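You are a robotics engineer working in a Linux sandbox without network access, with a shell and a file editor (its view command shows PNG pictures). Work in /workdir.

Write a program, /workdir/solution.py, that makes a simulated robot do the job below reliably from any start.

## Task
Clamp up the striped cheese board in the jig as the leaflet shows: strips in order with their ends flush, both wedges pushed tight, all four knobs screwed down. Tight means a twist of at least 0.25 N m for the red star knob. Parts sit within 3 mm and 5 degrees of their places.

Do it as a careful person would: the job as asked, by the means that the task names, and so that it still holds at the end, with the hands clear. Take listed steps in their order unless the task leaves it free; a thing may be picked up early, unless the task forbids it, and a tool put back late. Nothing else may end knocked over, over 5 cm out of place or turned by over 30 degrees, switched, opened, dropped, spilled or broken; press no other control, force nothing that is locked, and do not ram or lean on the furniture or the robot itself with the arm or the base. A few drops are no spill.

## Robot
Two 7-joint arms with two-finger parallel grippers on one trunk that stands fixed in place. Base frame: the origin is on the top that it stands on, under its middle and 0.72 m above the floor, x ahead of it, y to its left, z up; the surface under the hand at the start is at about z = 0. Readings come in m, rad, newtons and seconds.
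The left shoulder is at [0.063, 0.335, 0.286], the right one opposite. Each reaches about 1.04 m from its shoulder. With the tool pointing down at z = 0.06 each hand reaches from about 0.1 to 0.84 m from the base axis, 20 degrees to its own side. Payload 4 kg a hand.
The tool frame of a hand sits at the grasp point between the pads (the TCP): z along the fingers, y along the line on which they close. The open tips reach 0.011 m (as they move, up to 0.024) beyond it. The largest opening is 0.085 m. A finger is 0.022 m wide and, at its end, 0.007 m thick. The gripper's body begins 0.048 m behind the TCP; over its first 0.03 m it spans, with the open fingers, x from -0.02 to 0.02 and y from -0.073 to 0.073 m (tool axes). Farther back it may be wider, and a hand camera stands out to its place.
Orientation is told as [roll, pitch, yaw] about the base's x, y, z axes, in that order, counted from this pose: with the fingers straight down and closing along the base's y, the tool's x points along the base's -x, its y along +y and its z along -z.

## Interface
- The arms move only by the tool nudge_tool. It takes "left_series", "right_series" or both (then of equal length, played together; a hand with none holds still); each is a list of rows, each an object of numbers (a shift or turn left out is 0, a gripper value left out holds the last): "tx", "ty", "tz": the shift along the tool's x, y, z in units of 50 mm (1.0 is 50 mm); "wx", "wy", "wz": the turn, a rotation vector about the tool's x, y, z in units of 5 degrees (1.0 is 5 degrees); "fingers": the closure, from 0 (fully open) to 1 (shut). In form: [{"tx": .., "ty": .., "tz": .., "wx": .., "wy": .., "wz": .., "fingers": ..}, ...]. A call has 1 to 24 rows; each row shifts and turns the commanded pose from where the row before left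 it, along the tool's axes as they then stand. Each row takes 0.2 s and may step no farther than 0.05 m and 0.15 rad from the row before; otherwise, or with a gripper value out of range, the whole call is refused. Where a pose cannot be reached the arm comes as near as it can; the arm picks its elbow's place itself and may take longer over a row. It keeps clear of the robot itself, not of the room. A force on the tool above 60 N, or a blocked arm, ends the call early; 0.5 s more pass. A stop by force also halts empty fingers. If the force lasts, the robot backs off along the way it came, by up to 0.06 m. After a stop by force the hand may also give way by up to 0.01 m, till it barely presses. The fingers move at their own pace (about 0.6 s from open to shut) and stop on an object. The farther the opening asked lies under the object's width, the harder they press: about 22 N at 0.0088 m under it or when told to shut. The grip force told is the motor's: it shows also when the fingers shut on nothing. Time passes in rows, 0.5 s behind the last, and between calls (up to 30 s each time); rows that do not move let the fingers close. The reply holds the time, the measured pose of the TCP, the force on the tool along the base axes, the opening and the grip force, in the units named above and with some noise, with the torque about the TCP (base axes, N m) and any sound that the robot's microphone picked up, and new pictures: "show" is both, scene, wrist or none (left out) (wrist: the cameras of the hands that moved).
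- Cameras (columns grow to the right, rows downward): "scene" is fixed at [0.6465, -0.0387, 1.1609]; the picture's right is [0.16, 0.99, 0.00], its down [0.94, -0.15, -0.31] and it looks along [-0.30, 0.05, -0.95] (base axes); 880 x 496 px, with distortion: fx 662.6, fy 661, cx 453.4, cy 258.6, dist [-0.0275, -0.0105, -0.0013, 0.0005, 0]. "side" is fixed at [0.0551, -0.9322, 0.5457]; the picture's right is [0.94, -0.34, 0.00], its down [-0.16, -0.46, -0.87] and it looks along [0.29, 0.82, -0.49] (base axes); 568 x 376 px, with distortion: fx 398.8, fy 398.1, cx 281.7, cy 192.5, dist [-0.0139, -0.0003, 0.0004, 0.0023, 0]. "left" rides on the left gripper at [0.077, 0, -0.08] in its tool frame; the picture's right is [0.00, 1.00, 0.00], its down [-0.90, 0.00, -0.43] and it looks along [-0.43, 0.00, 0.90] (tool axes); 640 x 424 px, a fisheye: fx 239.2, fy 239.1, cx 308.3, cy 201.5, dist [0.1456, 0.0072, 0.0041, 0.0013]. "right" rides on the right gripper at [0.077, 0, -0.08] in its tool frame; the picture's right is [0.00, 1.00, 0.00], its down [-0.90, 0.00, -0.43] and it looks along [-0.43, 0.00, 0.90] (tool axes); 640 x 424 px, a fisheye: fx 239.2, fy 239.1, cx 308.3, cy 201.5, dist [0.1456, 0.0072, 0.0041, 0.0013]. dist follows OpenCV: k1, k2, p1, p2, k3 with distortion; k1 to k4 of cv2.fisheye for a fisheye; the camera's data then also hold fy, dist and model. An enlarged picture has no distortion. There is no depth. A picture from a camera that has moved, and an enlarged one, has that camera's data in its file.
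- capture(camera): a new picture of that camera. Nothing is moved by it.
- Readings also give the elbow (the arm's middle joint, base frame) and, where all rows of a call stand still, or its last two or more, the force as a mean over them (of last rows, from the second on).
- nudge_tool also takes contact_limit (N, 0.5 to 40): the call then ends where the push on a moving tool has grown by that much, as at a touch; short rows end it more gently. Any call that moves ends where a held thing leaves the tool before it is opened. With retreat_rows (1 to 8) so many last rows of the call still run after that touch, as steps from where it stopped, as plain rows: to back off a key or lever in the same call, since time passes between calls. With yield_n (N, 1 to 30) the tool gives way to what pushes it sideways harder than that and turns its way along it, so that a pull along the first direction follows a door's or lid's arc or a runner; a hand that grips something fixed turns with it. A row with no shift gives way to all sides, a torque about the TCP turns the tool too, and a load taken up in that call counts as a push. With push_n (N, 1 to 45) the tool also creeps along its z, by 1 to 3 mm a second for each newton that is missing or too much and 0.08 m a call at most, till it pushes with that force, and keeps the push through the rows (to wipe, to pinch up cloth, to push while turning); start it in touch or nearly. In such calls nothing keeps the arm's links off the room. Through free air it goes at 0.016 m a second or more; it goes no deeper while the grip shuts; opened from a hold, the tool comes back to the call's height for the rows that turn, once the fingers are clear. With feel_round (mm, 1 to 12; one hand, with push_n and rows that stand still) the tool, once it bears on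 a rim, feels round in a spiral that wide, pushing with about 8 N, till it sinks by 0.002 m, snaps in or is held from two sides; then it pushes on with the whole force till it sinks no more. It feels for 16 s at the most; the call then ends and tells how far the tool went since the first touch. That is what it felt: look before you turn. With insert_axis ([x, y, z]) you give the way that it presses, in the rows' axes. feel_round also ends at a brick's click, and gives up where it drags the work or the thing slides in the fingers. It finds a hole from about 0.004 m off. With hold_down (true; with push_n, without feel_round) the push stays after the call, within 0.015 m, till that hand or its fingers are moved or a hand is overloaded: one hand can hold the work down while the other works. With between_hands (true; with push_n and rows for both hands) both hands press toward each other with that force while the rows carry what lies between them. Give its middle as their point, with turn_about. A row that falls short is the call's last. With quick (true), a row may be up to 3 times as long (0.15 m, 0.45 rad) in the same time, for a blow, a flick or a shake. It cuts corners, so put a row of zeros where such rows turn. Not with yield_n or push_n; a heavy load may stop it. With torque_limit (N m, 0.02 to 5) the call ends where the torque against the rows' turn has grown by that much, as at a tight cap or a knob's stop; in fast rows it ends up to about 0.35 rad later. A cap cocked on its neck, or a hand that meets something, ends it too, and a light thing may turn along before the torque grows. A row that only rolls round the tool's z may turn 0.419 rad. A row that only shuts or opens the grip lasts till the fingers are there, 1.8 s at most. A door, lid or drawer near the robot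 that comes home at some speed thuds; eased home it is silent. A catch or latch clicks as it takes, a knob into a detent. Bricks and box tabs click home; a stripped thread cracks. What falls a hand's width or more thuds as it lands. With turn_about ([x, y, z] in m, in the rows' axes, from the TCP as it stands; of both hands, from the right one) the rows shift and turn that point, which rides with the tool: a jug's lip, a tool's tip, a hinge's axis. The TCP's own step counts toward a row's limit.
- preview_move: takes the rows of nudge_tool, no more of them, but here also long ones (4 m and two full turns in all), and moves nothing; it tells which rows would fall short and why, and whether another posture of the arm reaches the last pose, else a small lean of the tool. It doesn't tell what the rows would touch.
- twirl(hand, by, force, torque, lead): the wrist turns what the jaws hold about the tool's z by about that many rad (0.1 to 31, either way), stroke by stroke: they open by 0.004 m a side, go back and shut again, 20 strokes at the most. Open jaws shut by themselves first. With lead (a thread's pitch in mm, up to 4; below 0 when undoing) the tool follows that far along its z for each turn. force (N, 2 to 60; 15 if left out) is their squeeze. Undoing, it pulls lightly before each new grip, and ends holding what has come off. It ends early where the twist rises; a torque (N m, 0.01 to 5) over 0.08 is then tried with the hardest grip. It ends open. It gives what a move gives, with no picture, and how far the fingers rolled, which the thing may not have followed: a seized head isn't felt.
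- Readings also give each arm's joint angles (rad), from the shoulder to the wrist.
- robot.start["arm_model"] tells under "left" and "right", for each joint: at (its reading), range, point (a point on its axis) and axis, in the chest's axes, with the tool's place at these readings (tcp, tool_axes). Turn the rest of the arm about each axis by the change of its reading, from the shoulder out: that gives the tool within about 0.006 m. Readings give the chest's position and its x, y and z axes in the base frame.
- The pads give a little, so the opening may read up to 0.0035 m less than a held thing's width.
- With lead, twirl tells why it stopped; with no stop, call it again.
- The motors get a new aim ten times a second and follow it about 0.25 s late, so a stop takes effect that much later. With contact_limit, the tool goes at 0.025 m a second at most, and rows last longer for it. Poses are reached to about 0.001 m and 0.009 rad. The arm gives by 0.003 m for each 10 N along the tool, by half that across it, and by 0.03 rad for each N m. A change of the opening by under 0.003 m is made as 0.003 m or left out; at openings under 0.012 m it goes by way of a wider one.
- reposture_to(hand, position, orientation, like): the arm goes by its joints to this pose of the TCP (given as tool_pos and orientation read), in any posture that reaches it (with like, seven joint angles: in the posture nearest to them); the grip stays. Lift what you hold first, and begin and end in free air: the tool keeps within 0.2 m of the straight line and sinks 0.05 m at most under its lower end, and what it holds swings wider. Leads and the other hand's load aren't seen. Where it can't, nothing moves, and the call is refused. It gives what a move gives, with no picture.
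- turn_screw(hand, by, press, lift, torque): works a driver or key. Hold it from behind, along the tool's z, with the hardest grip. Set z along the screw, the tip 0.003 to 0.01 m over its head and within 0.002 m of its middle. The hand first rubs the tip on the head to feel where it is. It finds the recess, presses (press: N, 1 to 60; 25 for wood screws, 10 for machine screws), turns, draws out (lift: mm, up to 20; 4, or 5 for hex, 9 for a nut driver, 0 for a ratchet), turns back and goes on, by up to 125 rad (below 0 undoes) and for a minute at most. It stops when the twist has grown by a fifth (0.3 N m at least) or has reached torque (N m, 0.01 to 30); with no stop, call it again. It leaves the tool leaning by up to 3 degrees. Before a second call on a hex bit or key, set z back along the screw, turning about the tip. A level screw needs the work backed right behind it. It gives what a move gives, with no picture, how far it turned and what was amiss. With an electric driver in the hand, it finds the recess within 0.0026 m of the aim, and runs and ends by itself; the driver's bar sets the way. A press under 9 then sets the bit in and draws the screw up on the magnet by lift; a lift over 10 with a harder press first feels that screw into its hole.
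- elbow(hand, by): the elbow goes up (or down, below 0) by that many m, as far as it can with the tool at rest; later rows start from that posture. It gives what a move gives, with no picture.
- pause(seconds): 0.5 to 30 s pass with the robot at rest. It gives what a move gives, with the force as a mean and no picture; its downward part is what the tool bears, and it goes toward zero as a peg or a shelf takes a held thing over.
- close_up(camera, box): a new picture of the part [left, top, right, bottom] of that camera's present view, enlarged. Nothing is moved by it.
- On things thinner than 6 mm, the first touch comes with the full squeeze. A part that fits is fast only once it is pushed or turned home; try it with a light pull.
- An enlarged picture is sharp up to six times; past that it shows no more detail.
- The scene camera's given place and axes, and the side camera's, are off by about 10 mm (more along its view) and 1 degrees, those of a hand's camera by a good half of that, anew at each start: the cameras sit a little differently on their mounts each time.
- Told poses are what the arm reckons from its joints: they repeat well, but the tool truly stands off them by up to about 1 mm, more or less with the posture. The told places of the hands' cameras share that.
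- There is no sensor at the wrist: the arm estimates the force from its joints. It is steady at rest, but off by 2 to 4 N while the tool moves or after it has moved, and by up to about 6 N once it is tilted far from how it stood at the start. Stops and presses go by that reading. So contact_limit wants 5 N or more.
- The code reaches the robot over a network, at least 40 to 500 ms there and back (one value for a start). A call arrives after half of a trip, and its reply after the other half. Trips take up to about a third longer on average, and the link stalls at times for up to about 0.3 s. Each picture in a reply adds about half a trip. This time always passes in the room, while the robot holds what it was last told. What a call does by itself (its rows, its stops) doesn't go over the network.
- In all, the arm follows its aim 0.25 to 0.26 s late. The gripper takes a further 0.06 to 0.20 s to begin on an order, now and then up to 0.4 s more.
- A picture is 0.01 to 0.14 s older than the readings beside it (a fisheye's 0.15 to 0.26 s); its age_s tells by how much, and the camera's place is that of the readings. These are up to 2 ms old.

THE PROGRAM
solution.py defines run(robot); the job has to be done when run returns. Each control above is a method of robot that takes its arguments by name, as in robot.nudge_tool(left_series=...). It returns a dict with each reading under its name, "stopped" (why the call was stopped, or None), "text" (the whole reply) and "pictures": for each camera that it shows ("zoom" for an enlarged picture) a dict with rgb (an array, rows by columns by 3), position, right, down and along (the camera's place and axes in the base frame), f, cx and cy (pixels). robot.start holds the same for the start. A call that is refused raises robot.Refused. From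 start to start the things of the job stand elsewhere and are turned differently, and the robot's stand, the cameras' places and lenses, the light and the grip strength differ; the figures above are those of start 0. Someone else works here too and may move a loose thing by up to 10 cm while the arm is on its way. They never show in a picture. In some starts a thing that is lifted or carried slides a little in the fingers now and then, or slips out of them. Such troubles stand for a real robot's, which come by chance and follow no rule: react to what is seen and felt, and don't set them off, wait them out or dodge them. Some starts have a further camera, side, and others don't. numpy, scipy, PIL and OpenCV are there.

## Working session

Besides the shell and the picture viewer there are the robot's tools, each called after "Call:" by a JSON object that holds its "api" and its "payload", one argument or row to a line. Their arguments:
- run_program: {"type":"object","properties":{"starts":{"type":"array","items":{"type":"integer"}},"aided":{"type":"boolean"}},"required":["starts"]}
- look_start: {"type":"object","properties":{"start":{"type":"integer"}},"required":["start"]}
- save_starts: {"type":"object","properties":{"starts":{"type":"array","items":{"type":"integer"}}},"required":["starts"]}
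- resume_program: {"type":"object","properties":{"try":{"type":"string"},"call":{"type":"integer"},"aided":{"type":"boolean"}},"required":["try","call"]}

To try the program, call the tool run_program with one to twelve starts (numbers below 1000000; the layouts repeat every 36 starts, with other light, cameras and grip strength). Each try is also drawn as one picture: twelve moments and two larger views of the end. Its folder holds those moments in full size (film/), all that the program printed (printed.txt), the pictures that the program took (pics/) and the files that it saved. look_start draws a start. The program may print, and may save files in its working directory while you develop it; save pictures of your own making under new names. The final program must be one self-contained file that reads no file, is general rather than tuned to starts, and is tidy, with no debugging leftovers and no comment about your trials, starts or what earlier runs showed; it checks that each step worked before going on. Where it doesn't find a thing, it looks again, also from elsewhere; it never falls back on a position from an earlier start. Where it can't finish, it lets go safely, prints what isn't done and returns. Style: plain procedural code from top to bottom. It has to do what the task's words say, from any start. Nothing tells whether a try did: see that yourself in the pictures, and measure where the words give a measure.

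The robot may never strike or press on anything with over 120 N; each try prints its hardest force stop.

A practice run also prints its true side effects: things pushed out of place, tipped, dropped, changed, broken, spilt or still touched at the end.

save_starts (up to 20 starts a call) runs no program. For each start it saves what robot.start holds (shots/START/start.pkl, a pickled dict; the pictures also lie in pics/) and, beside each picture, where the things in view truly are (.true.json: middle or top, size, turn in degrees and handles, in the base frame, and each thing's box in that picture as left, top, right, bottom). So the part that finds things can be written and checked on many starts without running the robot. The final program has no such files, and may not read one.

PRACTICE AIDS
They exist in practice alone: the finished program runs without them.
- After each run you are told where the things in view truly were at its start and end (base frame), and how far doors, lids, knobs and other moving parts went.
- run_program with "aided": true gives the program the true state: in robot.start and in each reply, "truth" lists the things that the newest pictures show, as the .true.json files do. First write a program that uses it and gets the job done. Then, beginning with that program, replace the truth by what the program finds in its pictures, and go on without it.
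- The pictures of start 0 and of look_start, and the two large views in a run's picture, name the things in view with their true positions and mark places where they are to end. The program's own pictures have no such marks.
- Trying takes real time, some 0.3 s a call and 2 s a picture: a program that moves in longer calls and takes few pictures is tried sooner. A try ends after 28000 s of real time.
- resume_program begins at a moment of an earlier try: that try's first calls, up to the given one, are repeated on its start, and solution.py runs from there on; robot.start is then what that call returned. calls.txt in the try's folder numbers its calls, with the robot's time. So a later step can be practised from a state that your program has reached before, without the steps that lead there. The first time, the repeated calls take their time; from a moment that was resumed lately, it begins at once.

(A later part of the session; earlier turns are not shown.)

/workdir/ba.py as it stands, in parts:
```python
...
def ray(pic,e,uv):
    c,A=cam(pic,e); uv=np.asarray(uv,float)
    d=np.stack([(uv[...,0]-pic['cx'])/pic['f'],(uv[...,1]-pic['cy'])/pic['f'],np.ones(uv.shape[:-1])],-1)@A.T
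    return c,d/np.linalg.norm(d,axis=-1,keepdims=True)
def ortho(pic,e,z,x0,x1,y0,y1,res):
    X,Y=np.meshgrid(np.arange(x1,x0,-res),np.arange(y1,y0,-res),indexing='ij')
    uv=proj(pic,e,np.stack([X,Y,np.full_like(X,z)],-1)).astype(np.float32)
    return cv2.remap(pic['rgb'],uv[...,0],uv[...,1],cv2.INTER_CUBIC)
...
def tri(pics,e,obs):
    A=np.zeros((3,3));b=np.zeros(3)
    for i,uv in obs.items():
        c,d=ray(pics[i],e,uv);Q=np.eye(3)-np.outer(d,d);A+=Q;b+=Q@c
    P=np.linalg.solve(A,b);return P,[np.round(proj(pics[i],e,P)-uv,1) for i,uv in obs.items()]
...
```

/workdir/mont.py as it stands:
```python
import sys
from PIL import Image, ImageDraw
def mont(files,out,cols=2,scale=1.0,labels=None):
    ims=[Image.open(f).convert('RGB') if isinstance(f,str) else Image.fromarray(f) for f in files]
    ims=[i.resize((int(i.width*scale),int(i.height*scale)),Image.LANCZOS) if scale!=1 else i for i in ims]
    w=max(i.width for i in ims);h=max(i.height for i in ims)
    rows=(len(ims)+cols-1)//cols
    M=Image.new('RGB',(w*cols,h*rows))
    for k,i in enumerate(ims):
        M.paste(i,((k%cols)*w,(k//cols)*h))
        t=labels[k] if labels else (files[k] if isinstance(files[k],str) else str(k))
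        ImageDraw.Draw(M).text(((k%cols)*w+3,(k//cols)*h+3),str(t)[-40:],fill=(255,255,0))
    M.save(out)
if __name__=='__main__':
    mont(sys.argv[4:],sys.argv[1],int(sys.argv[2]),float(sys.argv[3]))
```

View /workdir/v/a.png

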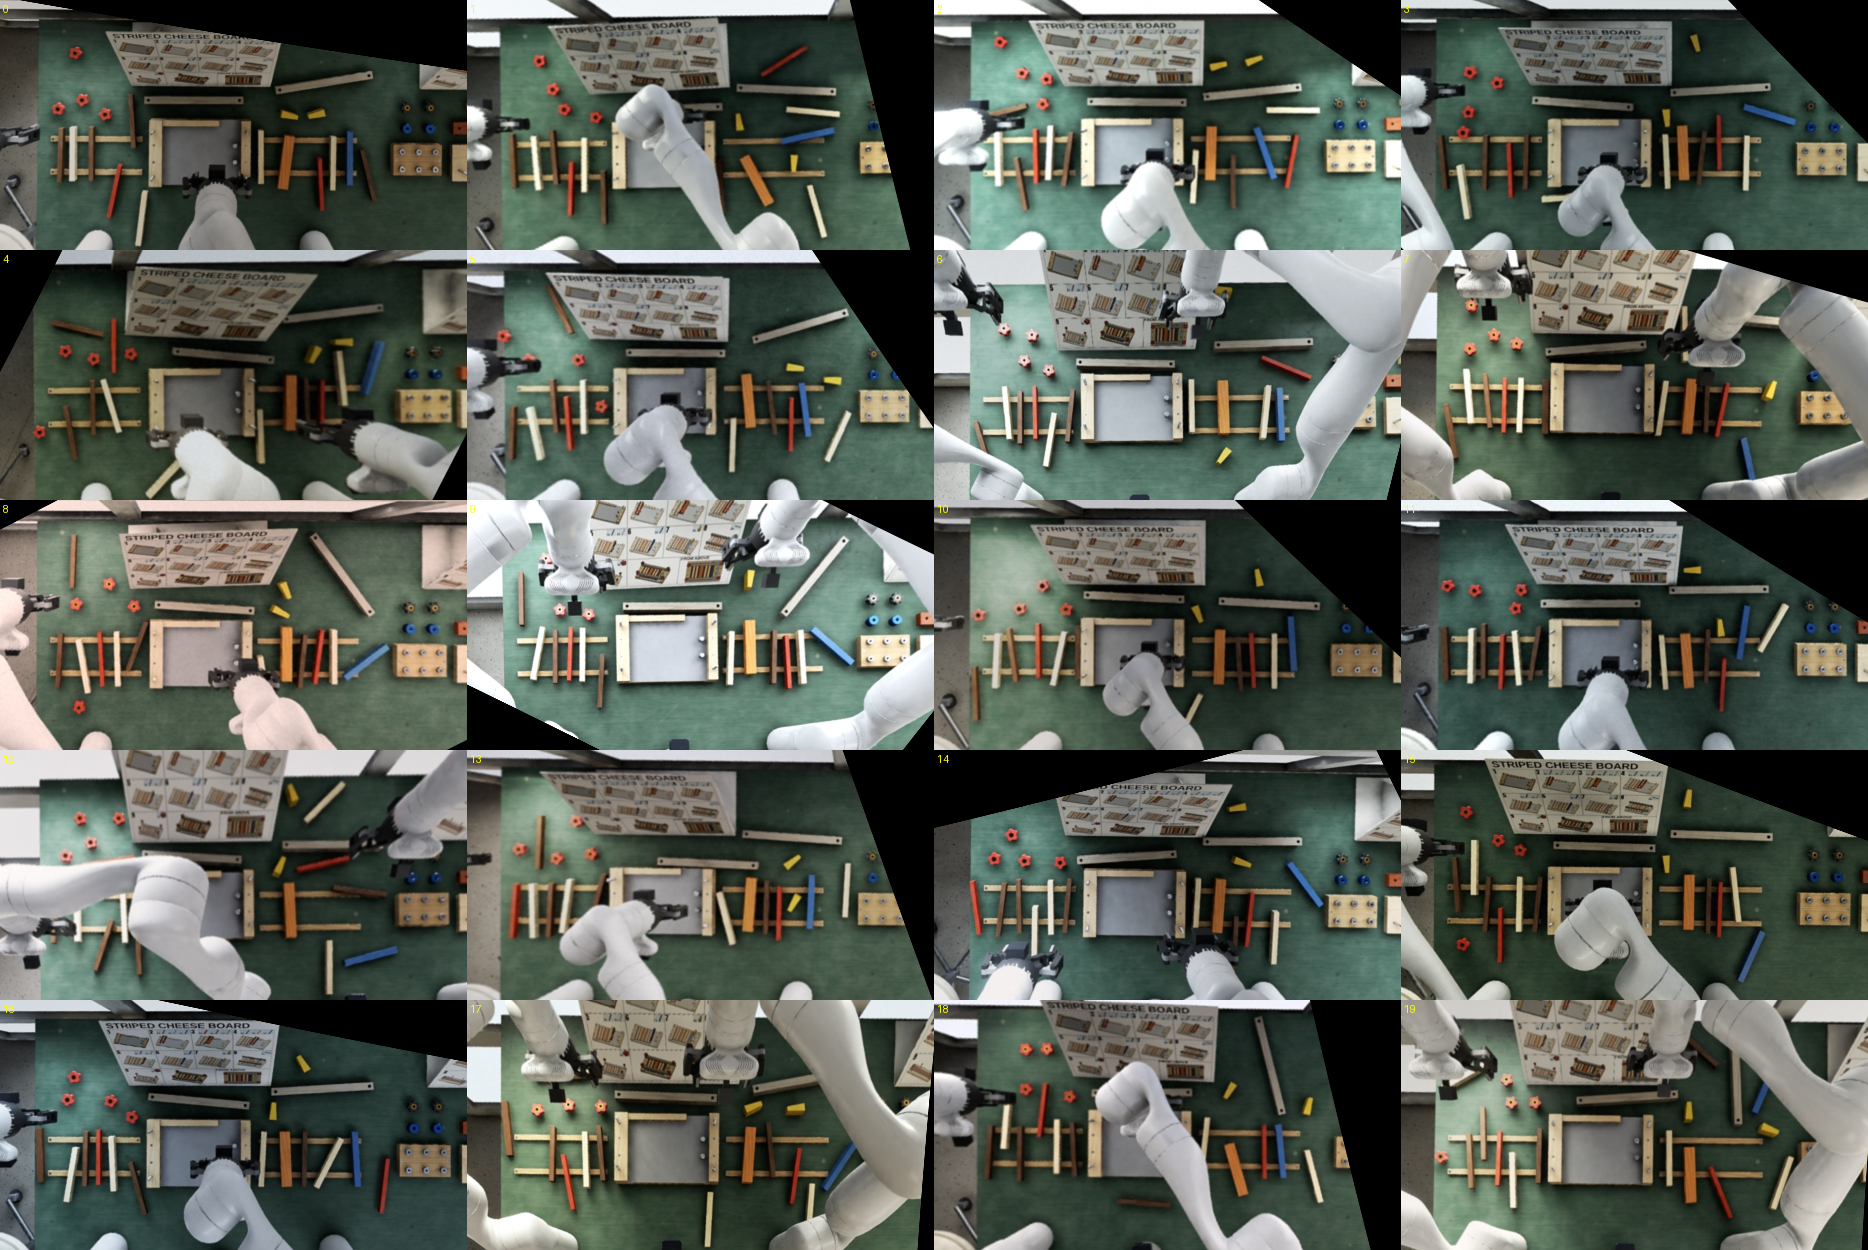

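```bash
cd /workdir; cat > t.py <<'E'
from ba import *
from mont import mont
from scipy import ndimage as ni
D=pickle.load(open('runs/006_start0/d2.pkl','rb'));pics=[d['pic'] for d in D]
D1=pickle.load(open('runs/005_start0/d1.pkl','rb'));pics1=[d['pic'] for d in D1]
e=np.load('e1.npy');print(e)
np.set_printoptions(precision=2,suppress=True,linewidth=150)
def T(o):
    P,r=tri(pics,e,o);return P*1000,np.abs(r).max()
def onz(i,uv,z):
    c,d=ray(pics[i],e,uv);return (c+d*(z-c[2])/d[2])*1000
# wedge corners
W=[T({11:a,12:b,13:c}) for a,b,c in [((227,77),(386,321),(511,367)),((411,146),(335,472),(357,316)),((400,195),(299,466),(362,280)),((215,169),(318,308),(535,297))]]
print(W)
W=np.array([onz(11,a,0.032) for a in[(227,77),(411,146),(400,195),(215,169)]]);print([np.linalg.norm(W[i]-W[j]) for i,j in[(0,1),(1,2),(2,3),(3,0),(0,2),(1,3)]])
def height(ids,x0,x1,y0,y1,zs):
    S=[]
    for z in zs:
        os=[ortho(pics[i],e,z,x0,x1,y0,y1,0.0003).mean(2) for i in ids]
        os=[o-ni.gaussian_filter(o,6) for o in os]; os=[ni.gaussian_filter(o,1) for o in os];os=[o/o.std() for o in os]
        S.append(np.mean([np.mean(a*b) for a,b in itertools.combinations(os,2)]))
    return zs[np.argmax(S)],max(S)
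print('stop',height([0,1,2,5,8],0.42,0.45,-0.035,0.1,np.arange(0.02,0.04,0.0002)))
print('pegs',height([0,1,3,5,8,9],0.315,0.331,-0.091,-0.075,np.arange(0.02,0.04,0.0002)))
print('stud',height([0,1,2,3,5,8,9],0.407,0.415,-0.119,-0.111,np.arange(0.06,0.08,0.0002)))
ims=[ortho(pics[i],e,0.073,0.397,0.427,-0.13,-0.10,0.0001) for i in (0,3,5,8)]+[ortho(pics[15],e,0.073,0.267,0.297,-0.13,-0.10,0.0001),ortho(pics[16],e,0.073,0.267,0.297,0.142,0.172,0.0001),ortho(pics[12],e,0.024,0.52,0.55,-0.23,-0.20,0.0001),ortho(pics[15],e,0.034,0.308,0.338,-0.098,-0.068,0.0001)]
ims+=[ortho(pics[i],e,z,0.44,0.56,0.28,0.40,0.0004) for z in (0.016,0.022) for i in (2,10)]
mont(ims,'v/a.png',4)
mont([pics[i]['rgb'] for i in (2,1,10,20,21)],'v/b.png',3)
E
python3 t.py
```

```text
[-0.00079275 -0.00478467 -0.00601535 -0.00294049 -0.00189917 -0.00060577]
[(array([ 475.98, -223.24,   31.39]), np.float64(2.0)), (array([ 461.17, -270.6 ,   32.61]), np.float64(2.2)), (array([ 450.19, -268.92,   31.84]), np.float64(4.6)), (array([ 455.75, -219.26,   32.38]), np.float64(2.4))]
[np.float64(49.59706988913504), np.float64(11.651409444256728), np.float64(50.002394378315856), np.float64(20.73164702581863), np.float64(52.206449486634156), np.float64(52.12965424934675)]
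stop (np.float64(0.02999999999999994), np.float64(0.9414850546473476))
pegs (np.float64(0.03419999999999991), np.float64(0.8033401183107939))
stud (np.float64(0.07199999999999993), np.float64(0.23340778599493758))/workdir/t.py:20: RuntimeWarning: invalid value encountered in divide
  os=[o-ni.gaussian_filter(o,6) for o in os]; os=[ni.gaussian_filter(o,1) for o in os];os=[o/o.std() for o in os]
```

View /workdir/v/a.png

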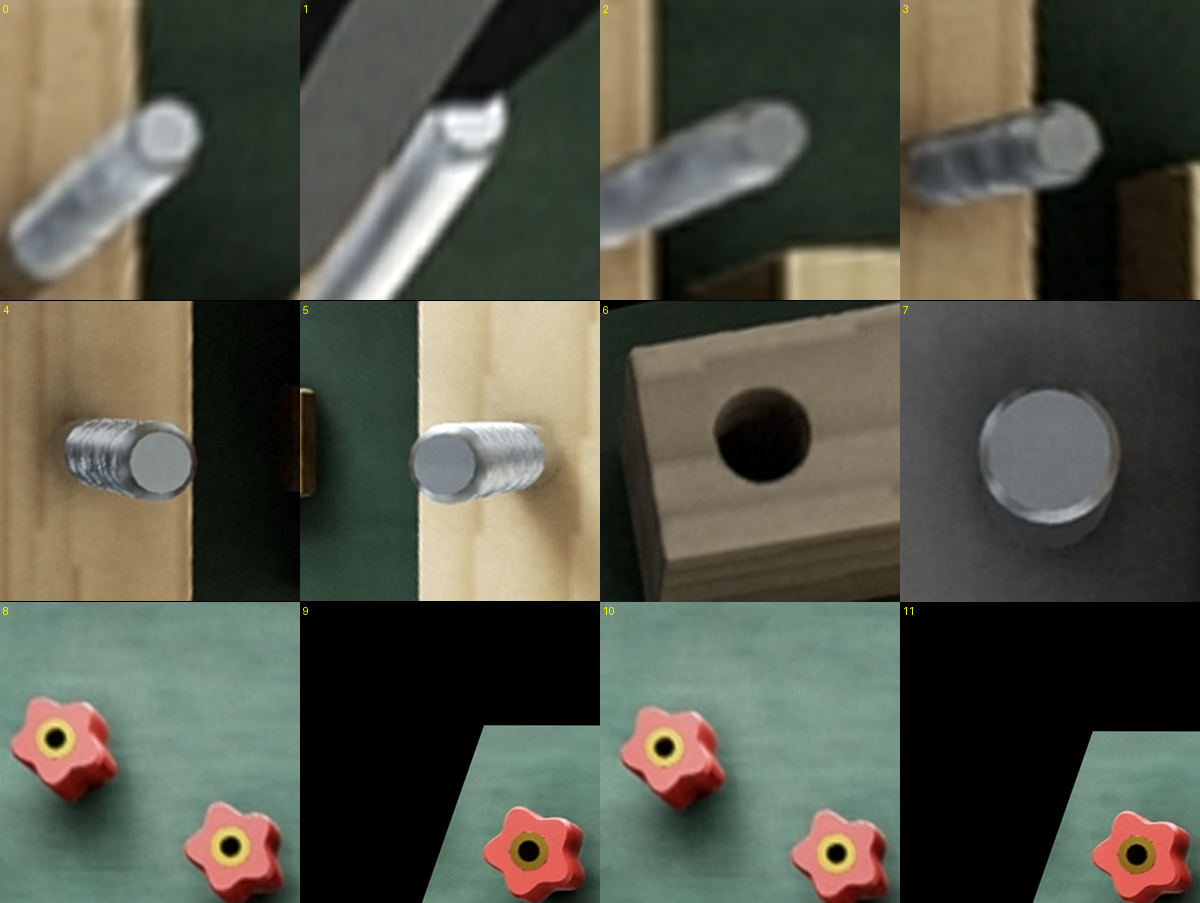

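```bash
cd /workdir; mkdir -p src; cat > mot.py <<'E'
from types import SimpleNamespace
import cv2, pickle, time
import numpy as np
from scipy.spatial.transform import Rotation
np.set_printoptions(precision=4,suppress=True,linewidth=200)
W = SimpleNamespace()
DOWN = np.diag([-1.0, 1.0, -1.0])
def turn(v): return Rotation.from_rotvec(v).as_matrix()
def rotvec(m): return Rotation.from_matrix(m).as_rotvec()
def down(yaw,pitch=0.0): return turn([0,0,yaw])@DOWN@turn([0,pitch,0])
def pose(hand):
    return np.array(W.read[hand+'_tool_pos']), Rotation.from_euler('xyz',W.read[hand+'_orientation']).as_matrix()@DOWN
def init(robot):
    W.robot=robot;W.read=robot.start;W.aim={h:pose(h) for h in('left','right')};W.D=[]
def call(name,**a):
    W.read=getattr(W.robot,name)(**a);return W.read
def show(hand,tag):
    r=W.read;print(tag,r['time_s'],r[hand+'_tool_pos'],r[hand+'_orientation'],r[hand+'_contact_force'],r[hand+'_ft_torque'],r[hand+'_gripper_width'],r[hand+'_gripper_force'],r['stopped'],[ (k,v) for k,v in r.items() if 'sound' in k or 'hear' in k])
def rows_to(start,pos,rot,step=0.045,angle=0.14):
    p,R=start;rv=rotvec(R.T@rot);n=int(max(1,np.ceil(np.linalg.norm(pos-p)/step),np.ceil(np.linalg.norm(rv)/angle)))
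    rows=[]
    for i in range(n):
        v=np.r_[(R@turn(rv*i/n)).T@(pos-p)/n/0.05,rv/n/np.radians(5)]
        rows.append(dict(zip(('tx','ty','tz','wx','wy','wz'),map(float,v))))
    return rows
def move(hand,pos,rot=None,width=None,step=0.045,still=0,**kw):
    pos=np.array(pos,float);rot=W.aim[hand][1] if rot is None else rot
    rows=rows_to(W.aim[hand],pos,rot,step)+[{}]*still
    if width is not None: rows[0]['fingers']=float(np.clip(1-width/0.085,0,1))
    for i in range(0,len(rows),24):
        call('nudge_tool',**{hand+'_series':rows[i:i+24]},**kw)
        if W.read['stopped']:
            W.aim[hand]=(pose(hand)[0],rot);return False
    W.aim[hand]=(pos,rot);return True
def shift(hand,d,**kw): return move(hand,W.aim[hand][0]+d,**kw)
def grip(hand,width): return move(hand,W.aim[hand][0],width=width)
def snap(cam,box=(198,30,418,250),tag=''):
    r=W.robot.close_up(camera=cam,box=[int(v) for v in box]);W.D.append(dict(tag=tag,cam=cam,pic=r['pictures']['zoom'],read={k:v for k,v in W.read.items() if k not in('pictures','truth')}))
    pickle.dump(W.D,open('d.pkl','wb'))
def side(P,half=40):
    pic=W.robot.capture(camera='side')['pictures']['side'] if not hasattr(W,'side') else W.side
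    W.side=pic;d=np.array(P)-pic['position'];u=pic['cx']+pic['f']*(d@pic['right'])/(d@pic['along']);v=pic['cy']+pic['f']*(d@pic['down'])/(d@pic['along'])
    snap('side',(u-1.5*half,v-half,u+1.5*half,v+half))
J=np.array([0.347,0.0208,0])
E
cat mot.py > solution.py; cat >> solution.py <<'E'
def run(robot):
    init(robot);h='right'
    move('left',[0.35,0.55,0.3],down(-0.3))
    r=robot.preview_move(right_series=[{'tx':-10}]);print(r)
    r=robot.preview_move(right_series=[{'tx':-1}]);print(r)
    move(h,[0.40,0.04,0.15],down(-np.pi/2),width=0.036)
    move(h,[0.505,0.0395+0.035,0.12]);side([0.5,0.04,0.08],50);snap(h)
    move(h,[0.505,0.0395+0.035,0.032],contact_limit=8);show(h,'down');side([0.5,0.04,0.08],50)
    grip(h,0);show(h,'grip')
    shift(h,[0,0,0.09]);show(h,'lift');snap(h,(158,0,458,300));side([0.5,0.04,0.08],70)
    move(h,J+[-0.066,0.035,0.095]);show(h,'above');snap(h,(158,0,458,300));side(J+[-0.066,-0.136,0.07],32)
    move(h,J+[-0.066,0.035,0.06],step=0.004,contact_limit=6);show(h,'on');print(W.read['text']);side(J+[-0.066,-0.136,0.07],32)
    grip(h,0.04);shift(h,[0,0,0.06]);snap(h,(158,0,458,300))
    move(h,[0.3,-0.35,0.25])
    h='left';K=np.array([0.4588,0.3054,0])
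    move(h,K+[0,0,0.12],down(-np.pi/2));snap(h)
    move(h,K+[0,0,0.033],width=0.055);show(h,'down');snap(h,(248,190,368,310))
    grip(h,0);show(h,'grip');snap(h,(248,190,368,310))
    shift(h,[0,0,0.10]);show(h,'lift');snap(h,(248,190,368,310))
    move(h,J+[-0.066,0.136,0.125]);show(h,'above');snap(h,(228,150,388,310));side(J+[-0.066,0.136,0.08],32)
E

```

```text
(no output)
```

Call:
{"api": "run_program", "payload": {
  "starts": [0],
  "aided": true
}}

```text
start 0: the program ran to its end; ended at 31 s after 34 calls; force stops 0; side effects: gb knob2 is still touched; picture: runs/008_start0/film.png
truly, at the start (base frame, m): walnut strip middle [0.343, 0.345, 0.016], turned -90.0 degrees; maple strip middle [0.336, -0.162, 0.016], turned -89.0 degrees; padauk strip middle [0.231, 0.276, 0.013], turned -102.0 degrees; maple strip middle [0.318, -0.379, 0.016], turned -91.0 degrees; walnut strip middle [0.339, 0.436, 0.016], turned -91.0 degrees; cherry strip middle [0.32, -0.238, 0.016], turned -97.0 degrees; walnut strip middle [0.441, 0.225, 0.013], turned 95.0 degrees; maple strip middle [0.342, 0.4, 0.016], turned -90.0 degrees; padauk strip middle [0.254, -0.343, 0.014], turned -86.0 degrees; maple strip middle [0.147, 0.195, 0.01], turned -97.0 degrees; walnut strip middle [0.28, -0.489, 0.01], turned 104.0 degrees; pressure bar middle [0.333, -0.43, 0.015], turned -90.0 degrees; yellow wedge middle [0.465, -0.327, 0.016], turned 14.0 degrees; clamping caul middle [0.505, 0.04, 0.012], turned -90.0 degrees; yellow wedge middle [0.462, -0.246, 0.016], turned 168.0 degrees; clamping caul middle [0.56, -0.351, 0.012], turned -80.0 degrees
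truly, at the end (base frame, m): walnut strip middle [0.343, 0.345, 0.016], turned -90.0 degrees; maple strip middle [0.336, -0.162, 0.016], turned -89.0 degrees; padauk strip middle [0.231, 0.276, 0.013], turned -102.0 degrees; maple strip middle [0.318, -0.379, 0.016], turned -91.0 degrees; walnut strip middle [0.339, 0.436, 0.016], turned -91.0 degrees; cherry strip middle [0.32, -0.238, 0.016], turned -97.0 degrees; walnut strip middle [0.441, 0.225, 0.013], turned 95.0 degrees; maple strip middle [0.342, 0.4, 0.016], turned -90.0 degrees; padauk strip middle [0.254, -0.343, 0.014], turned -86.0 degrees; maple strip middle [0.147, 0.195, 0.01], turned -97.0 degrees; walnut strip middle [0.28, -0.489, 0.01], turned 104.0 degrees; pressure bar middle [0.333, -0.43, 0.015], turned -90.0 degrees; yellow wedge middle [0.465, -0.327, 0.016], turned 14.0 degrees; clamping caul middle [0.304, 0.023, 0.049], turned -90.0 degrees; yellow wedge middle [0.462, -0.246, 0.016], turned 168.0 degrees; clamping caul middle [0.56, -0.351, 0.012], turned -80.0 degrees
'foot_top_z': [0.0, 0.024]}, {'name': 'yellow wedge', 'centre': [0.462, -0.246, 0.016], 'size': [0.021, 0.05, 0.032], 'yaw': 168.0, 'tilt': 0, 'foot_top_z': [0.0, 0.032]}, {'name': 'clamping caul', 'centre': [0.56, -0.351, 0.012], 'size': [0.296, 0.022, 0.024], 'yaw': -80.0, 'tilt': 0, 'foot_top_z': [0.0, 0.024]}], 'pictures': {}}
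down 10.3 [0.5052, 0.0748, 0.032] [-0.003, -0.002, -1.573] [-0.7, 0.9, 0.2] [-0.07, -0.17, -0.07] 0.0365 0.1 None []
grip 11.6 [0.5051, 0.0748, 0.0318] [-0.003, -0.002, -1.573] [-0.8, 1.2, 0.0] [0.0, -0.19, -0.05] 0.0219 21.8 None []
lift 12.7 [0.5046, 0.0746, 0.1216] [-0.003, -0.002, -1.573] [-0.2, 0.4, -1.6] [0.07, -0.09, -0.23] 0.0219 21.8 None []
above 14.7 [0.2958, 0.0571, 0.0975] [0.03, 0.007, -1.576] [22.8, 4.2, -4.0] [-0.17, -0.53, 0.08] 0.0219 21.7 None []
on 15.9 [0.2959, 0.0567, 0.0974] [0.031, 0.009, -1.574] [2.6, 0.5, -1.9] [0.03, 0.07, -0.09] 0.0219 21.6 stopped in row 2 (right hand): the force on the tool changed by as much as was asked; the commanded pose now lies on the row's line, as far along as the tool got []
time_s: 15.9
left_tool_pos: [0.35, 0.5503, 0.3]
left_orientation: [-0.003, 0.004, -0.3]
left_contact_force: [0.5, -0.6, 0.1]
left_ft_torque: [0.08, 0.11, 0.06]
left_gripper_width: 0.0853
left_gripper_force: 0.1
left_joint angles: [0.248, 0.237, 1.126, 1.738, -0.22, 1.309, -1.916]
left_elbow: [0.164, 0.3129, 0.693]
right_tool_pos: [0.2959, 0.0567, 0.0974]
right_orientation: [0.031, 0.009, -1.574]
right_contact_force: [2.6, 0.5, -1.9]
right_ft_torque: [0.03, 0.07, -0.09]
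right_gripper_width: 0.0219
right_gripper_force: 21.6
right_joint angles: [1.176, 0.585, 0.206, 1.815, -0.136, 0.731, 0.661]
right_elbow: [0.155, -0.1169, 0.6359]
right joints allow a turn about the tool's z of: [4.538, -3.491]
chest position: [0.0, 0.0, 0.2856]
chest axes: [[1.0, 0.0, 0.0], [0.0, 1.0, 0.0], [0.0, 0.0, 1.0]]
stopped in row 2 (right hand): the force on the tool changed by as much as was asked; the commanded pose now lies on the row's line, as far along as the tool got
down 26.2 [0.4584, 0.3043, 0.0337] [-0.007, -0.002, -1.574] [2.0, 1.3, 0.6] [-0.16, 0.35, -0.08] 0.0551 0.0 None []
grip 27.3 [0.4584, 0.3043, 0.0336] [-0.007, -0.002, -1.574] [2.0, 0.9, 0.9] [-0.13, 0.33, -0.08] 0.0365 21.8 None []
lift 28.6 [0.4579, 0.3042, 0.1339] [-0.007, -0.002, -1.574] [0.8, -0.2, -0.3] [-0.03, 0.25, 0.0] 0.0365 22.1 None []
above 30.5 [0.2801, 0.1556, 0.1267] [-0.005, 0.0, -1.574] [1.6, -0.1, 0.7] [0.16, 0.39, 0.04] 0.0365 21.1 None []
```

```bash
cd /workdir; cat > sh.py <<'E'
import sys,glob,pickle
from mont import mont
run=sorted(glob.glob('runs/%s*'%sys.argv[1]))[-1] if len(sys.argv)>1 and sys.argv[1]!='-' else sorted(glob.glob('runs/*'))[-1]
D=pickle.load(open(run+'/d.pkl','rb'))
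a,b=(int(sys.argv[2]),int(sys.argv[3])) if len(sys.argv)>3 else (0,len(D))
mont([d['pic']['rgb'] for d in D[a:b]],'v/a.png',4,0.75,labels=['%d %s'%(i+a,d['tag']) for i,d in enumerate(D[a:b])])
E
python3 sh.py; cut -c1-420 $(ls -d runs/*|tail -1)/printed.txt | grep -v '^left_\|^chest'
```

```text
{'stopped': None, 'text': 'right hand would fall short: row 1 (row 1: joint 4, 6 at its end (1 is at the shoulder); short by 0.235 m and 0.0 rad; no clear posture reaches the last pose from here)', 'right hand would fall short': 'row 1 (row 1: joint 4, 6 at its end (1 is at the shoulder); short by 0.235 m and 0.0 rad; no clear posture reaches the last pose from here)', 'truth': [{'name': 'walnut strip', 'centre': [0.
{'stopped': None, 'text': 'every row is in reach', 'every row is in reach': '', 'truth': [{'name': 'walnut strip', 'centre': [0.343, 0.345, 0.016], 'size': [0.014, 0.16, 0.019], 'yaw': -90.0, 'tilt': 0, 'foot_top_z': [0.006, 0.025]}, {'name': 'maple strip', 'centre': [0.336, -0.162, 0.016], 'size': [0.016, 0.16, 0.019], 'yaw': -89.0, 'tilt': 0, 'foot_top_z': [0.006, 0.025]}, {'name': 'padauk strip', 'centre': [0.231,
down 10.3 [0.5052, 0.0748, 0.032] [-0.003, -0.002, -1.573] [-0.7, 0.9, 0.2] [-0.07, -0.17, -0.07] 0.0365 0.1 None []
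grip 11.6 [0.5051, 0.0748, 0.0318] [-0.003, -0.002, -1.573] [-0.8, 1.2, 0.0] [0.0, -0.19, -0.05] 0.0219 21.8 None []
lift 12.7 [0.5046, 0.0746, 0.1216] [-0.003, -0.002, -1.573] [-0.2, 0.4, -1.6] [0.07, -0.09, -0.23] 0.0219 21.8 None []
above 14.7 [0.2958, 0.0571, 0.0975] [0.03, 0.007, -1.576] [22.8, 4.2, -4.0] [-0.17, -0.53, 0.08] 0.0219 21.7 None []
on 15.9 [0.2959, 0.0567, 0.0974] [0.031, 0.009, -1.574] [2.6, 0.5, -1.9] [0.03, 0.07, -0.09] 0.0219 21.6 stopped in row 2 (right hand): the force on the tool changed by as much as was asked; the commanded pose now lies on the row's line, as far along as the tool got []
time_s: 15.9
right_tool_pos: [0.2959, 0.0567, 0.0974]
right_orientation: [0.031, 0.009, -1.574]
right_contact_force: [2.6, 0.5, -1.9]
right_ft_torque: [0.03, 0.07, -0.09]
right_gripper_width: 0.0219
right_gripper_force: 21.6
right_joint angles: [1.176, 0.585, 0.206, 1.815, -0.136, 0.731, 0.661]
right_elbow: [0.155, -0.1169, 0.6359]
right joints allow a turn about the tool's z of: [4.538, -3.491]
stopped in row 2 (right hand): the force on the tool changed by as much as was asked; the commanded pose now lies on the row's line, as far along as the tool got
down 26.2 [0.4584, 0.3043, 0.0337] [-0.007, -0.002, -1.574] [2.0, 1.3, 0.6] [-0.16, 0.35, -0.08] 0.0551 0.0 None []
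grip 27.3 [0.4584, 0.3043, 0.0336] [-0.007, -0.002, -1.574] [2.0, 0.9, 0.9] [-0.13, 0.33, -0.08] 0.0365 21.8 None []
lift 28.6 [0.4579, 0.3042, 0.1339] [-0.007, -0.002, -1.574] [0.8, -0.2, -0.3] [-0.03, 0.25, 0.0] 0.0365 22.1 None []
above 30.5 [0.2801, 0.1556, 0.1267] [-0.005, 0.0, -1.574] [1.6, -0.1, 0.7] [0.16, 0.39, 0.04] 0.0365 21.1 None []
```

View /workdir/v/a.png

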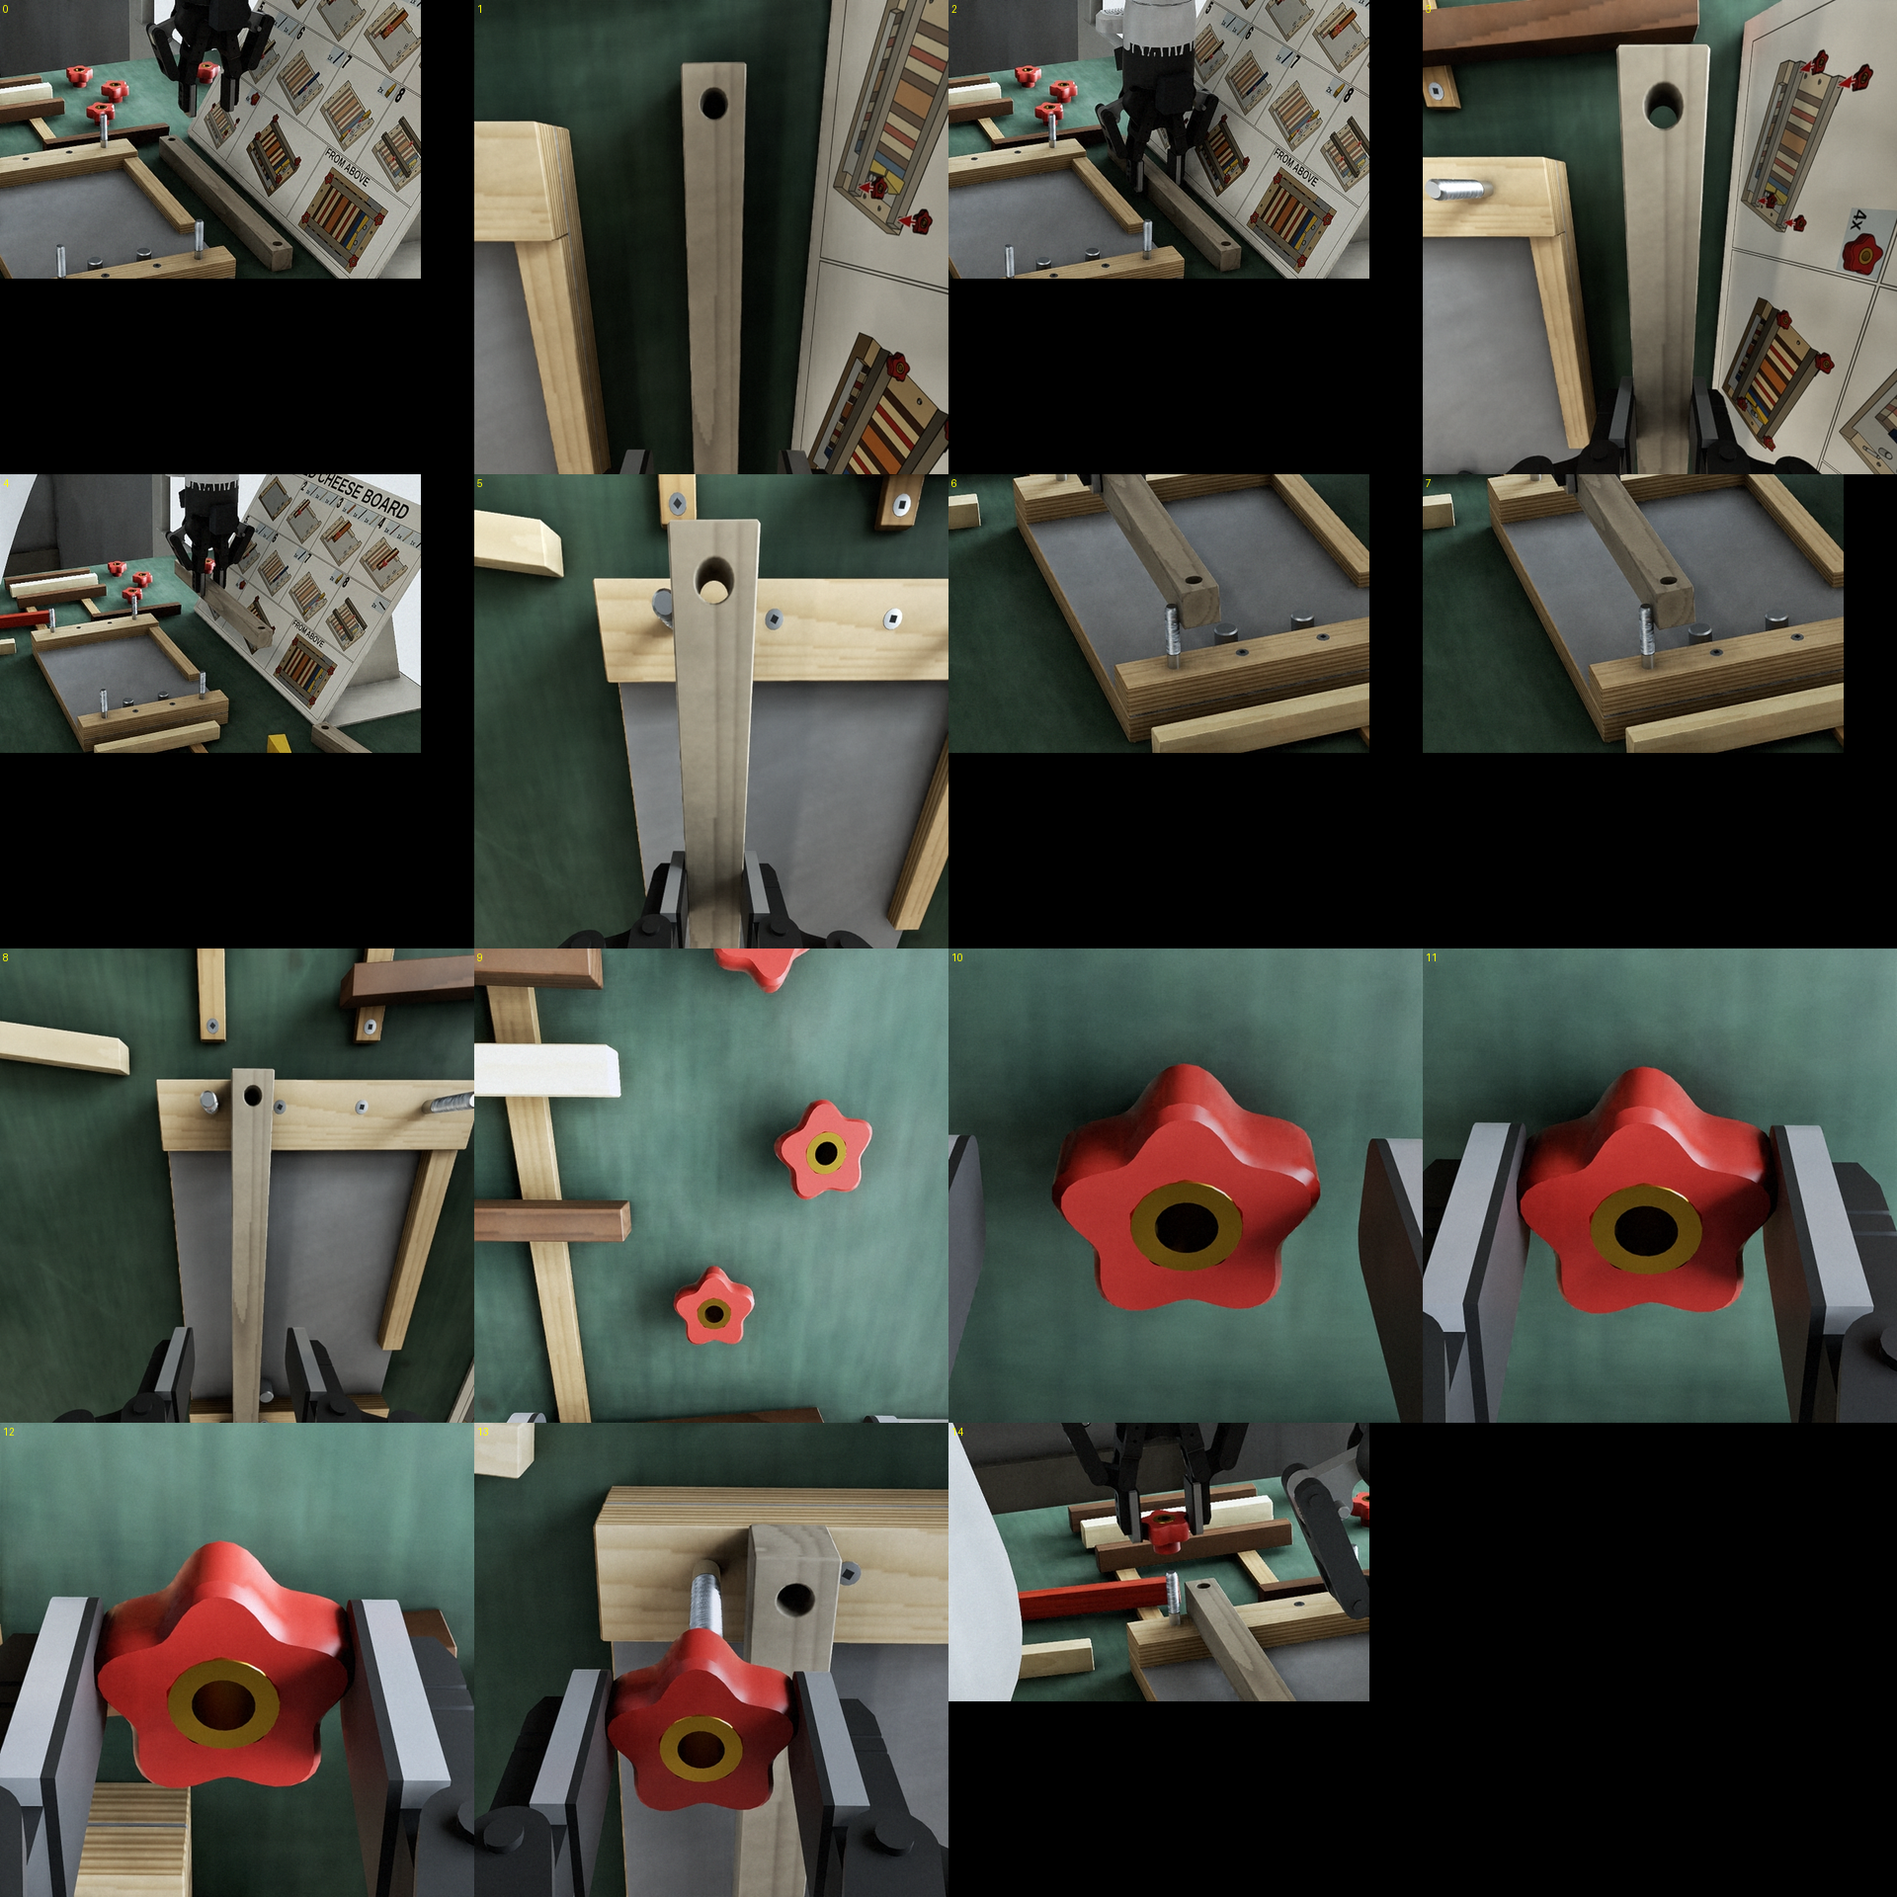

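```bash
cd /workdir; cat mot.py > solution.py; cat >> solution.py <<'E'
def brief(): print([l for l in W.read['text'].split('\n') if not l.startswith(('left_','right_','chest','time'))])
def run(robot):
    init(robot);h='right'
    move('left',[0.35,0.55,0.3],down(-0.3))
    move(h,[0.40,0.04,0.15],down(-np.pi/2),width=0.036)
    move(h,[0.505,0.0395+0.035,0.12])
    move(h,[0.505,0.0395+0.035,0.032],contact_limit=8);show(h,'down')
    grip(h,0);show(h,'grip')
    shift(h,[0,0,0.09]);show(h,'lift')
    move(h,J+[-0.066,0.035,0.122]);move(h,J+[-0.066,0.035,0.111],still=2);show(h,'above');snap(h,(258,0,358,100));side(J+[-0.066,-0.136,0.07],20)
    move(h,J+[-0.066,0.035,0.06],step=0.004,contact_limit=6);show(h,'on');brief();side(J+[-0.066,-0.136,0.07],20)
    grip(h,0.04);shift(h,[0,0,0.06]);snap(h,(158,0,458,300))
    move(h,[0.3,-0.35,0.25])
    h='left';K=np.array([0.4588,0.3054,0])
    move(h,K+[0,0,0.12],down(-np.pi/2))
    move(h,K+[0,0,0.031],width=0.055,still=2);show(h,'down');off=K-pose(h)[0];off[2]=0;off[0]=0
    grip(h,0);show(h,'grip')
    shift(h,[0,0,0.10]);show(h,'lift')
    move(h,J+[-0.066,0.136,0.125]-off);move(h,J+[-0.066,0.136,0.112]-off,still=2);show(h,'above');snap(h,(228,150,388,310));side(J+[-0.066,0.136,0.08],20)
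    shift(h,[0,0,-0.02],step=0.002,contact_limit=5);show(h,'touch');brief();side(J+[-0.066,0.136,0.08],20)
    for i in range(4):
        t=time.time()
        call('twirl',hand=h,by=31 if i else 6,lead=1.25,torque=0.4,force=15);show(h,'twirl');brief();print(time.time()-t)
        W.aim[h]=pose(h);snap(h,(228,150,388,310));side(J+[-0.066,0.136,0.08],20)
    shift(h,[0,0,0.06]);side(J+[-0.066,0.136,0.08],20)
E

```

```text
(no output)
```

Call:
{"api": "run_program", "payload": {
  "starts": [0],
  "aided": true
}}

```text
start 0: the program ran to its end; ended at 219 s after 41 calls; force stops 0; side effects: none; picture: runs/009_start0/film.png
truly, at the start (base frame, m): walnut strip middle [0.343, 0.345, 0.016], turned -90.0 degrees; maple strip middle [0.336, -0.162, 0.016], turned -89.0 degrees; padauk strip middle [0.231, 0.276, 0.013], turned -102.0 degrees; maple strip middle [0.318, -0.379, 0.016], turned -91.0 degrees; walnut strip middle [0.339, 0.436, 0.016], turned -91.0 degrees; cherry strip middle [0.32, -0.238, 0.016], turned -97.0 degrees; walnut strip middle [0.441, 0.225, 0.013], turned 95.0 degrees; maple strip middle [0.342, 0.4, 0.016], turned -90.0 degrees; padauk strip middle [0.254, -0.343, 0.014], turned -86.0 degrees; maple strip middle [0.147, 0.195, 0.01], turned -97.0 degrees; walnut strip middle [0.28, -0.489, 0.01], turned 104.0 degrees; pressure bar middle [0.333, -0.43, 0.015], turned -90.0 degrees; yellow wedge middle [0.465, -0.327, 0.016], turned 14.0 degrees; clamping caul middle [0.505, 0.04, 0.012], turned -90.0 degrees; yellow wedge middle [0.462, -0.246, 0.016], turned 168.0 degrees; clamping caul middle [0.56, -0.351, 0.012], turned -80.0 degrees
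truly, at the end (base frame, m): walnut strip middle [0.343, 0.345, 0.016], turned -90.0 degrees; maple strip middle [0.336, -0.162, 0.016], turned -89.0 degrees; padauk strip middle [0.231, 0.276, 0.013], turned -102.0 degrees; maple strip middle [0.318, -0.379, 0.016], turned -91.0 degrees; walnut strip middle [0.339, 0.436, 0.016], turned -91.0 degrees; cherry strip middle [0.32, -0.238, 0.016], turned -97.0 degrees; walnut strip middle [0.441, 0.225, 0.013], turned 95.0 degrees; maple strip middle [0.342, 0.4, 0.016], turned -90.0 degrees; padauk strip middle [0.254, -0.343, 0.014], turned -86.0 degrees; maple strip middle [0.147, 0.195, 0.01], turned -97.0 degrees; walnut strip middle [0.28, -0.489, 0.01], turned 104.0 degrees; pressure bar middle [0.333, -0.43, 0.015], turned -90.0 degrees; yellow wedge middle [0.465, -0.327, 0.016], turned 14.0 degrees; clamping caul middle [0.282, 0.02, 0.049], turned -90.0 degrees; yellow wedge middle [0.462, -0.246, 0.016], turned 168.0 degrees; clamping caul middle [0.56, -0.351, 0.012], turned -80.0 degrees
11.9 [0.5052, 0.0738, 0.1222] [0.0, 0.0, -1.573] [-1.0, 0.7, -1.4] [-0.07, -0.48, -0.16] 0.0219 21.8 None []
above 14.6 [0.2807, 0.0559, 0.111] [0.002, 0.0, -1.571] [-0.5, 0.6, -0.4] [0.03, -0.14, -0.12] 0.0219 21.8 None []
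on 16.2 [0.2809, 0.0551, 0.106] [0.002, 0.0, -1.572] [-0.5, 0.3, -1.4] [-0.11, -0.22, -0.17] 0.0219 22.2 stopped in row 3 (right hand): the force on the tool changed by as much as was asked; the commanded pose now lies on the row's line, as far along as the tool got []
["right joints allow a turn about the tool's z of: [4.538, -3.491]", "stopped in row 3 (right hand): the force on the tool changed by as much as was asked; the commanded pose now lies on the row's line, as far along as the tool got"]
down 26.1 [0.4576, 0.3051, 0.0313] [-0.007, -0.002, -1.573] [0.7, 0.7, 1.0] [-0.19, 0.32, -0.09] 0.0551 0.1 None []
grip 27.1 [0.4576, 0.3051, 0.0313] [-0.007, -0.002, -1.573] [0.7, 0.8, 1.3] [-0.19, 0.33, -0.1] 0.0365 22.1 None []
lift 28.2 [0.4575, 0.3054, 0.1313] [-0.002, -0.002, -1.573] [1.4, 0.5, -1.0] [-0.09, 0.31, -0.04] 0.0365 22.0 None []
above 31.3 [0.2808, 0.156, 0.1129] [-0.007, -0.005, -1.573] [-0.6, -1.6, 0.9] [0.25, 0.12, 0.16] 0.0365 21.8 None []
touch 33.9 [0.2816, 0.1569, 0.1] [0.0, -0.004, -1.569] [1.8, -0.8, 1.8] [0.14, -0.16, 0.13] 0.0365 22.1 stopped in row 9 (left hand): the force on the tool changed by as much as was asked; the commanded pose now lies on the row's line, as far along as the tool got []
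["left joints allow a turn about the tool's z of: [6.283, -2.443]", "stopped in row 9 (left hand): the force on the tool changed by as much as was asked; the commanded pose now lies on the row's line, as far along as the tool got"]
twirl 56.3 [0.2819, 0.156, 0.0992] [0.009, -0.004, 1.855] [-1.4, -2.0, -0.5] [0.18, -0.08, 0.13] 0.054 0.0 None []
['fingers rolled: 6.004', 'strokes: 3']
21.72012686729431
twirl 121.0 [0.2823, 0.1557, 0.0971] [0.007, 0.005, -1.813] [0.3, -0.6, 0.6] [0.12, 0.21, 0.0] 0.054 0.2 None []
['fingers rolled: 16.232', 'strokes: 6']
66.58702111244202
twirl 180.5 [0.2822, 0.1558, 0.095] [0.005, -0.002, -1.644] [0.2, 0.2, 0.3] [-0.08, 0.08, -0.07] 0.054 0.1 None []
['fingers rolled: 12.392', 'strokes: 5']
68.39656901359558
twirl 217.9 [0.2815, 0.1574, 0.0946] [-0.005, -0.007, 0.854] [1.4, 0.6, 2.1] [-0.13, 0.37, 0.07] 0.0537 0.1 the twist at the wrist rose to the torque asked for []
['fingers rolled: 3.473', 'strokes: 4', 'stopped: the twist at the wrist rose to the torque asked for']
39.991806745529175
```

```bash
cd /workdir; python3 sh.py; cut -c1-620 $(ls -d runs/*|tail -1)/printed.txt | head -14
```

```text
down 9.8 [0.5048, 0.0745, 0.0321] [-0.003, -0.003, -1.571] [-0.9, 1.3, 0.7] [-0.21, -0.19, -0.14] 0.0365 0.1 None []
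grip 10.8 [0.5047, 0.0745, 0.0321] [-0.002, -0.003, -1.571] [-1.0, 1.3, 0.4] [-0.27, -0.23, -0.16] 0.0219 22.0 None []
lift 11.9 [0.5052, 0.0738, 0.1222] [0.0, 0.0, -1.573] [-1.0, 0.7, -1.4] [-0.07, -0.48, -0.16] 0.0219 21.8 None []
above 14.6 [0.2807, 0.0559, 0.111] [0.002, 0.0, -1.571] [-0.5, 0.6, -0.4] [0.03, -0.14, -0.12] 0.0219 21.8 None []
on 16.2 [0.2809, 0.0551, 0.106] [0.002, 0.0, -1.572] [-0.5, 0.3, -1.4] [-0.11, -0.22, -0.17] 0.0219 22.2 stopped in row 3 (right hand): the force on the tool changed by as much as was asked; the commanded pose now lies on the row's line, as far along as the tool got []
["right joints allow a turn about the tool's z of: [4.538, -3.491]", "stopped in row 3 (right hand): the force on the tool changed by as much as was asked; the commanded pose now lies on the row's line, as far along as the tool got"]
down 26.1 [0.4576, 0.3051, 0.0313] [-0.007, -0.002, -1.573] [0.7, 0.7, 1.0] [-0.19, 0.32, -0.09] 0.0551 0.1 None []
grip 27.1 [0.4576, 0.3051, 0.0313] [-0.007, -0.002, -1.573] [0.7, 0.8, 1.3] [-0.19, 0.33, -0.1] 0.0365 22.1 None []
lift 28.2 [0.4575, 0.3054, 0.1313] [-0.002, -0.002, -1.573] [1.4, 0.5, -1.0] [-0.09, 0.31, -0.04] 0.0365 22.0 None []
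above 31.3 [0.2808, 0.156, 0.1129] [-0.007, -0.005, -1.573] [-0.6, -1.6, 0.9] [0.25, 0.12, 0.16] 0.0365 21.8 None []
touch 33.9 [0.2816, 0.1569, 0.1] [0.0, -0.004, -1.569] [1.8, -0.8, 1.8] [0.14, -0.16, 0.13] 0.0365 22.1 stopped in row 9 (left hand): the force on the tool changed by as much as was asked; the commanded pose now lies on the row's line, as far along as the tool got []
["left joints allow a turn about the tool's z of: [6.283, -2.443]", "stopped in row 9 (left hand): the force on the tool changed by as much as was asked; the commanded pose now lies on the row's line, as far along as the tool got"]
twirl 56.3 [0.2819, 0.156, 0.0992] [0.009, -0.004, 1.855] [-1.4, -2.0, -0.5] [0.18, -0.08, 0.13] 0.054 0.0 None []
['fingers rolled: 6.004', 'strokes: 3']
```

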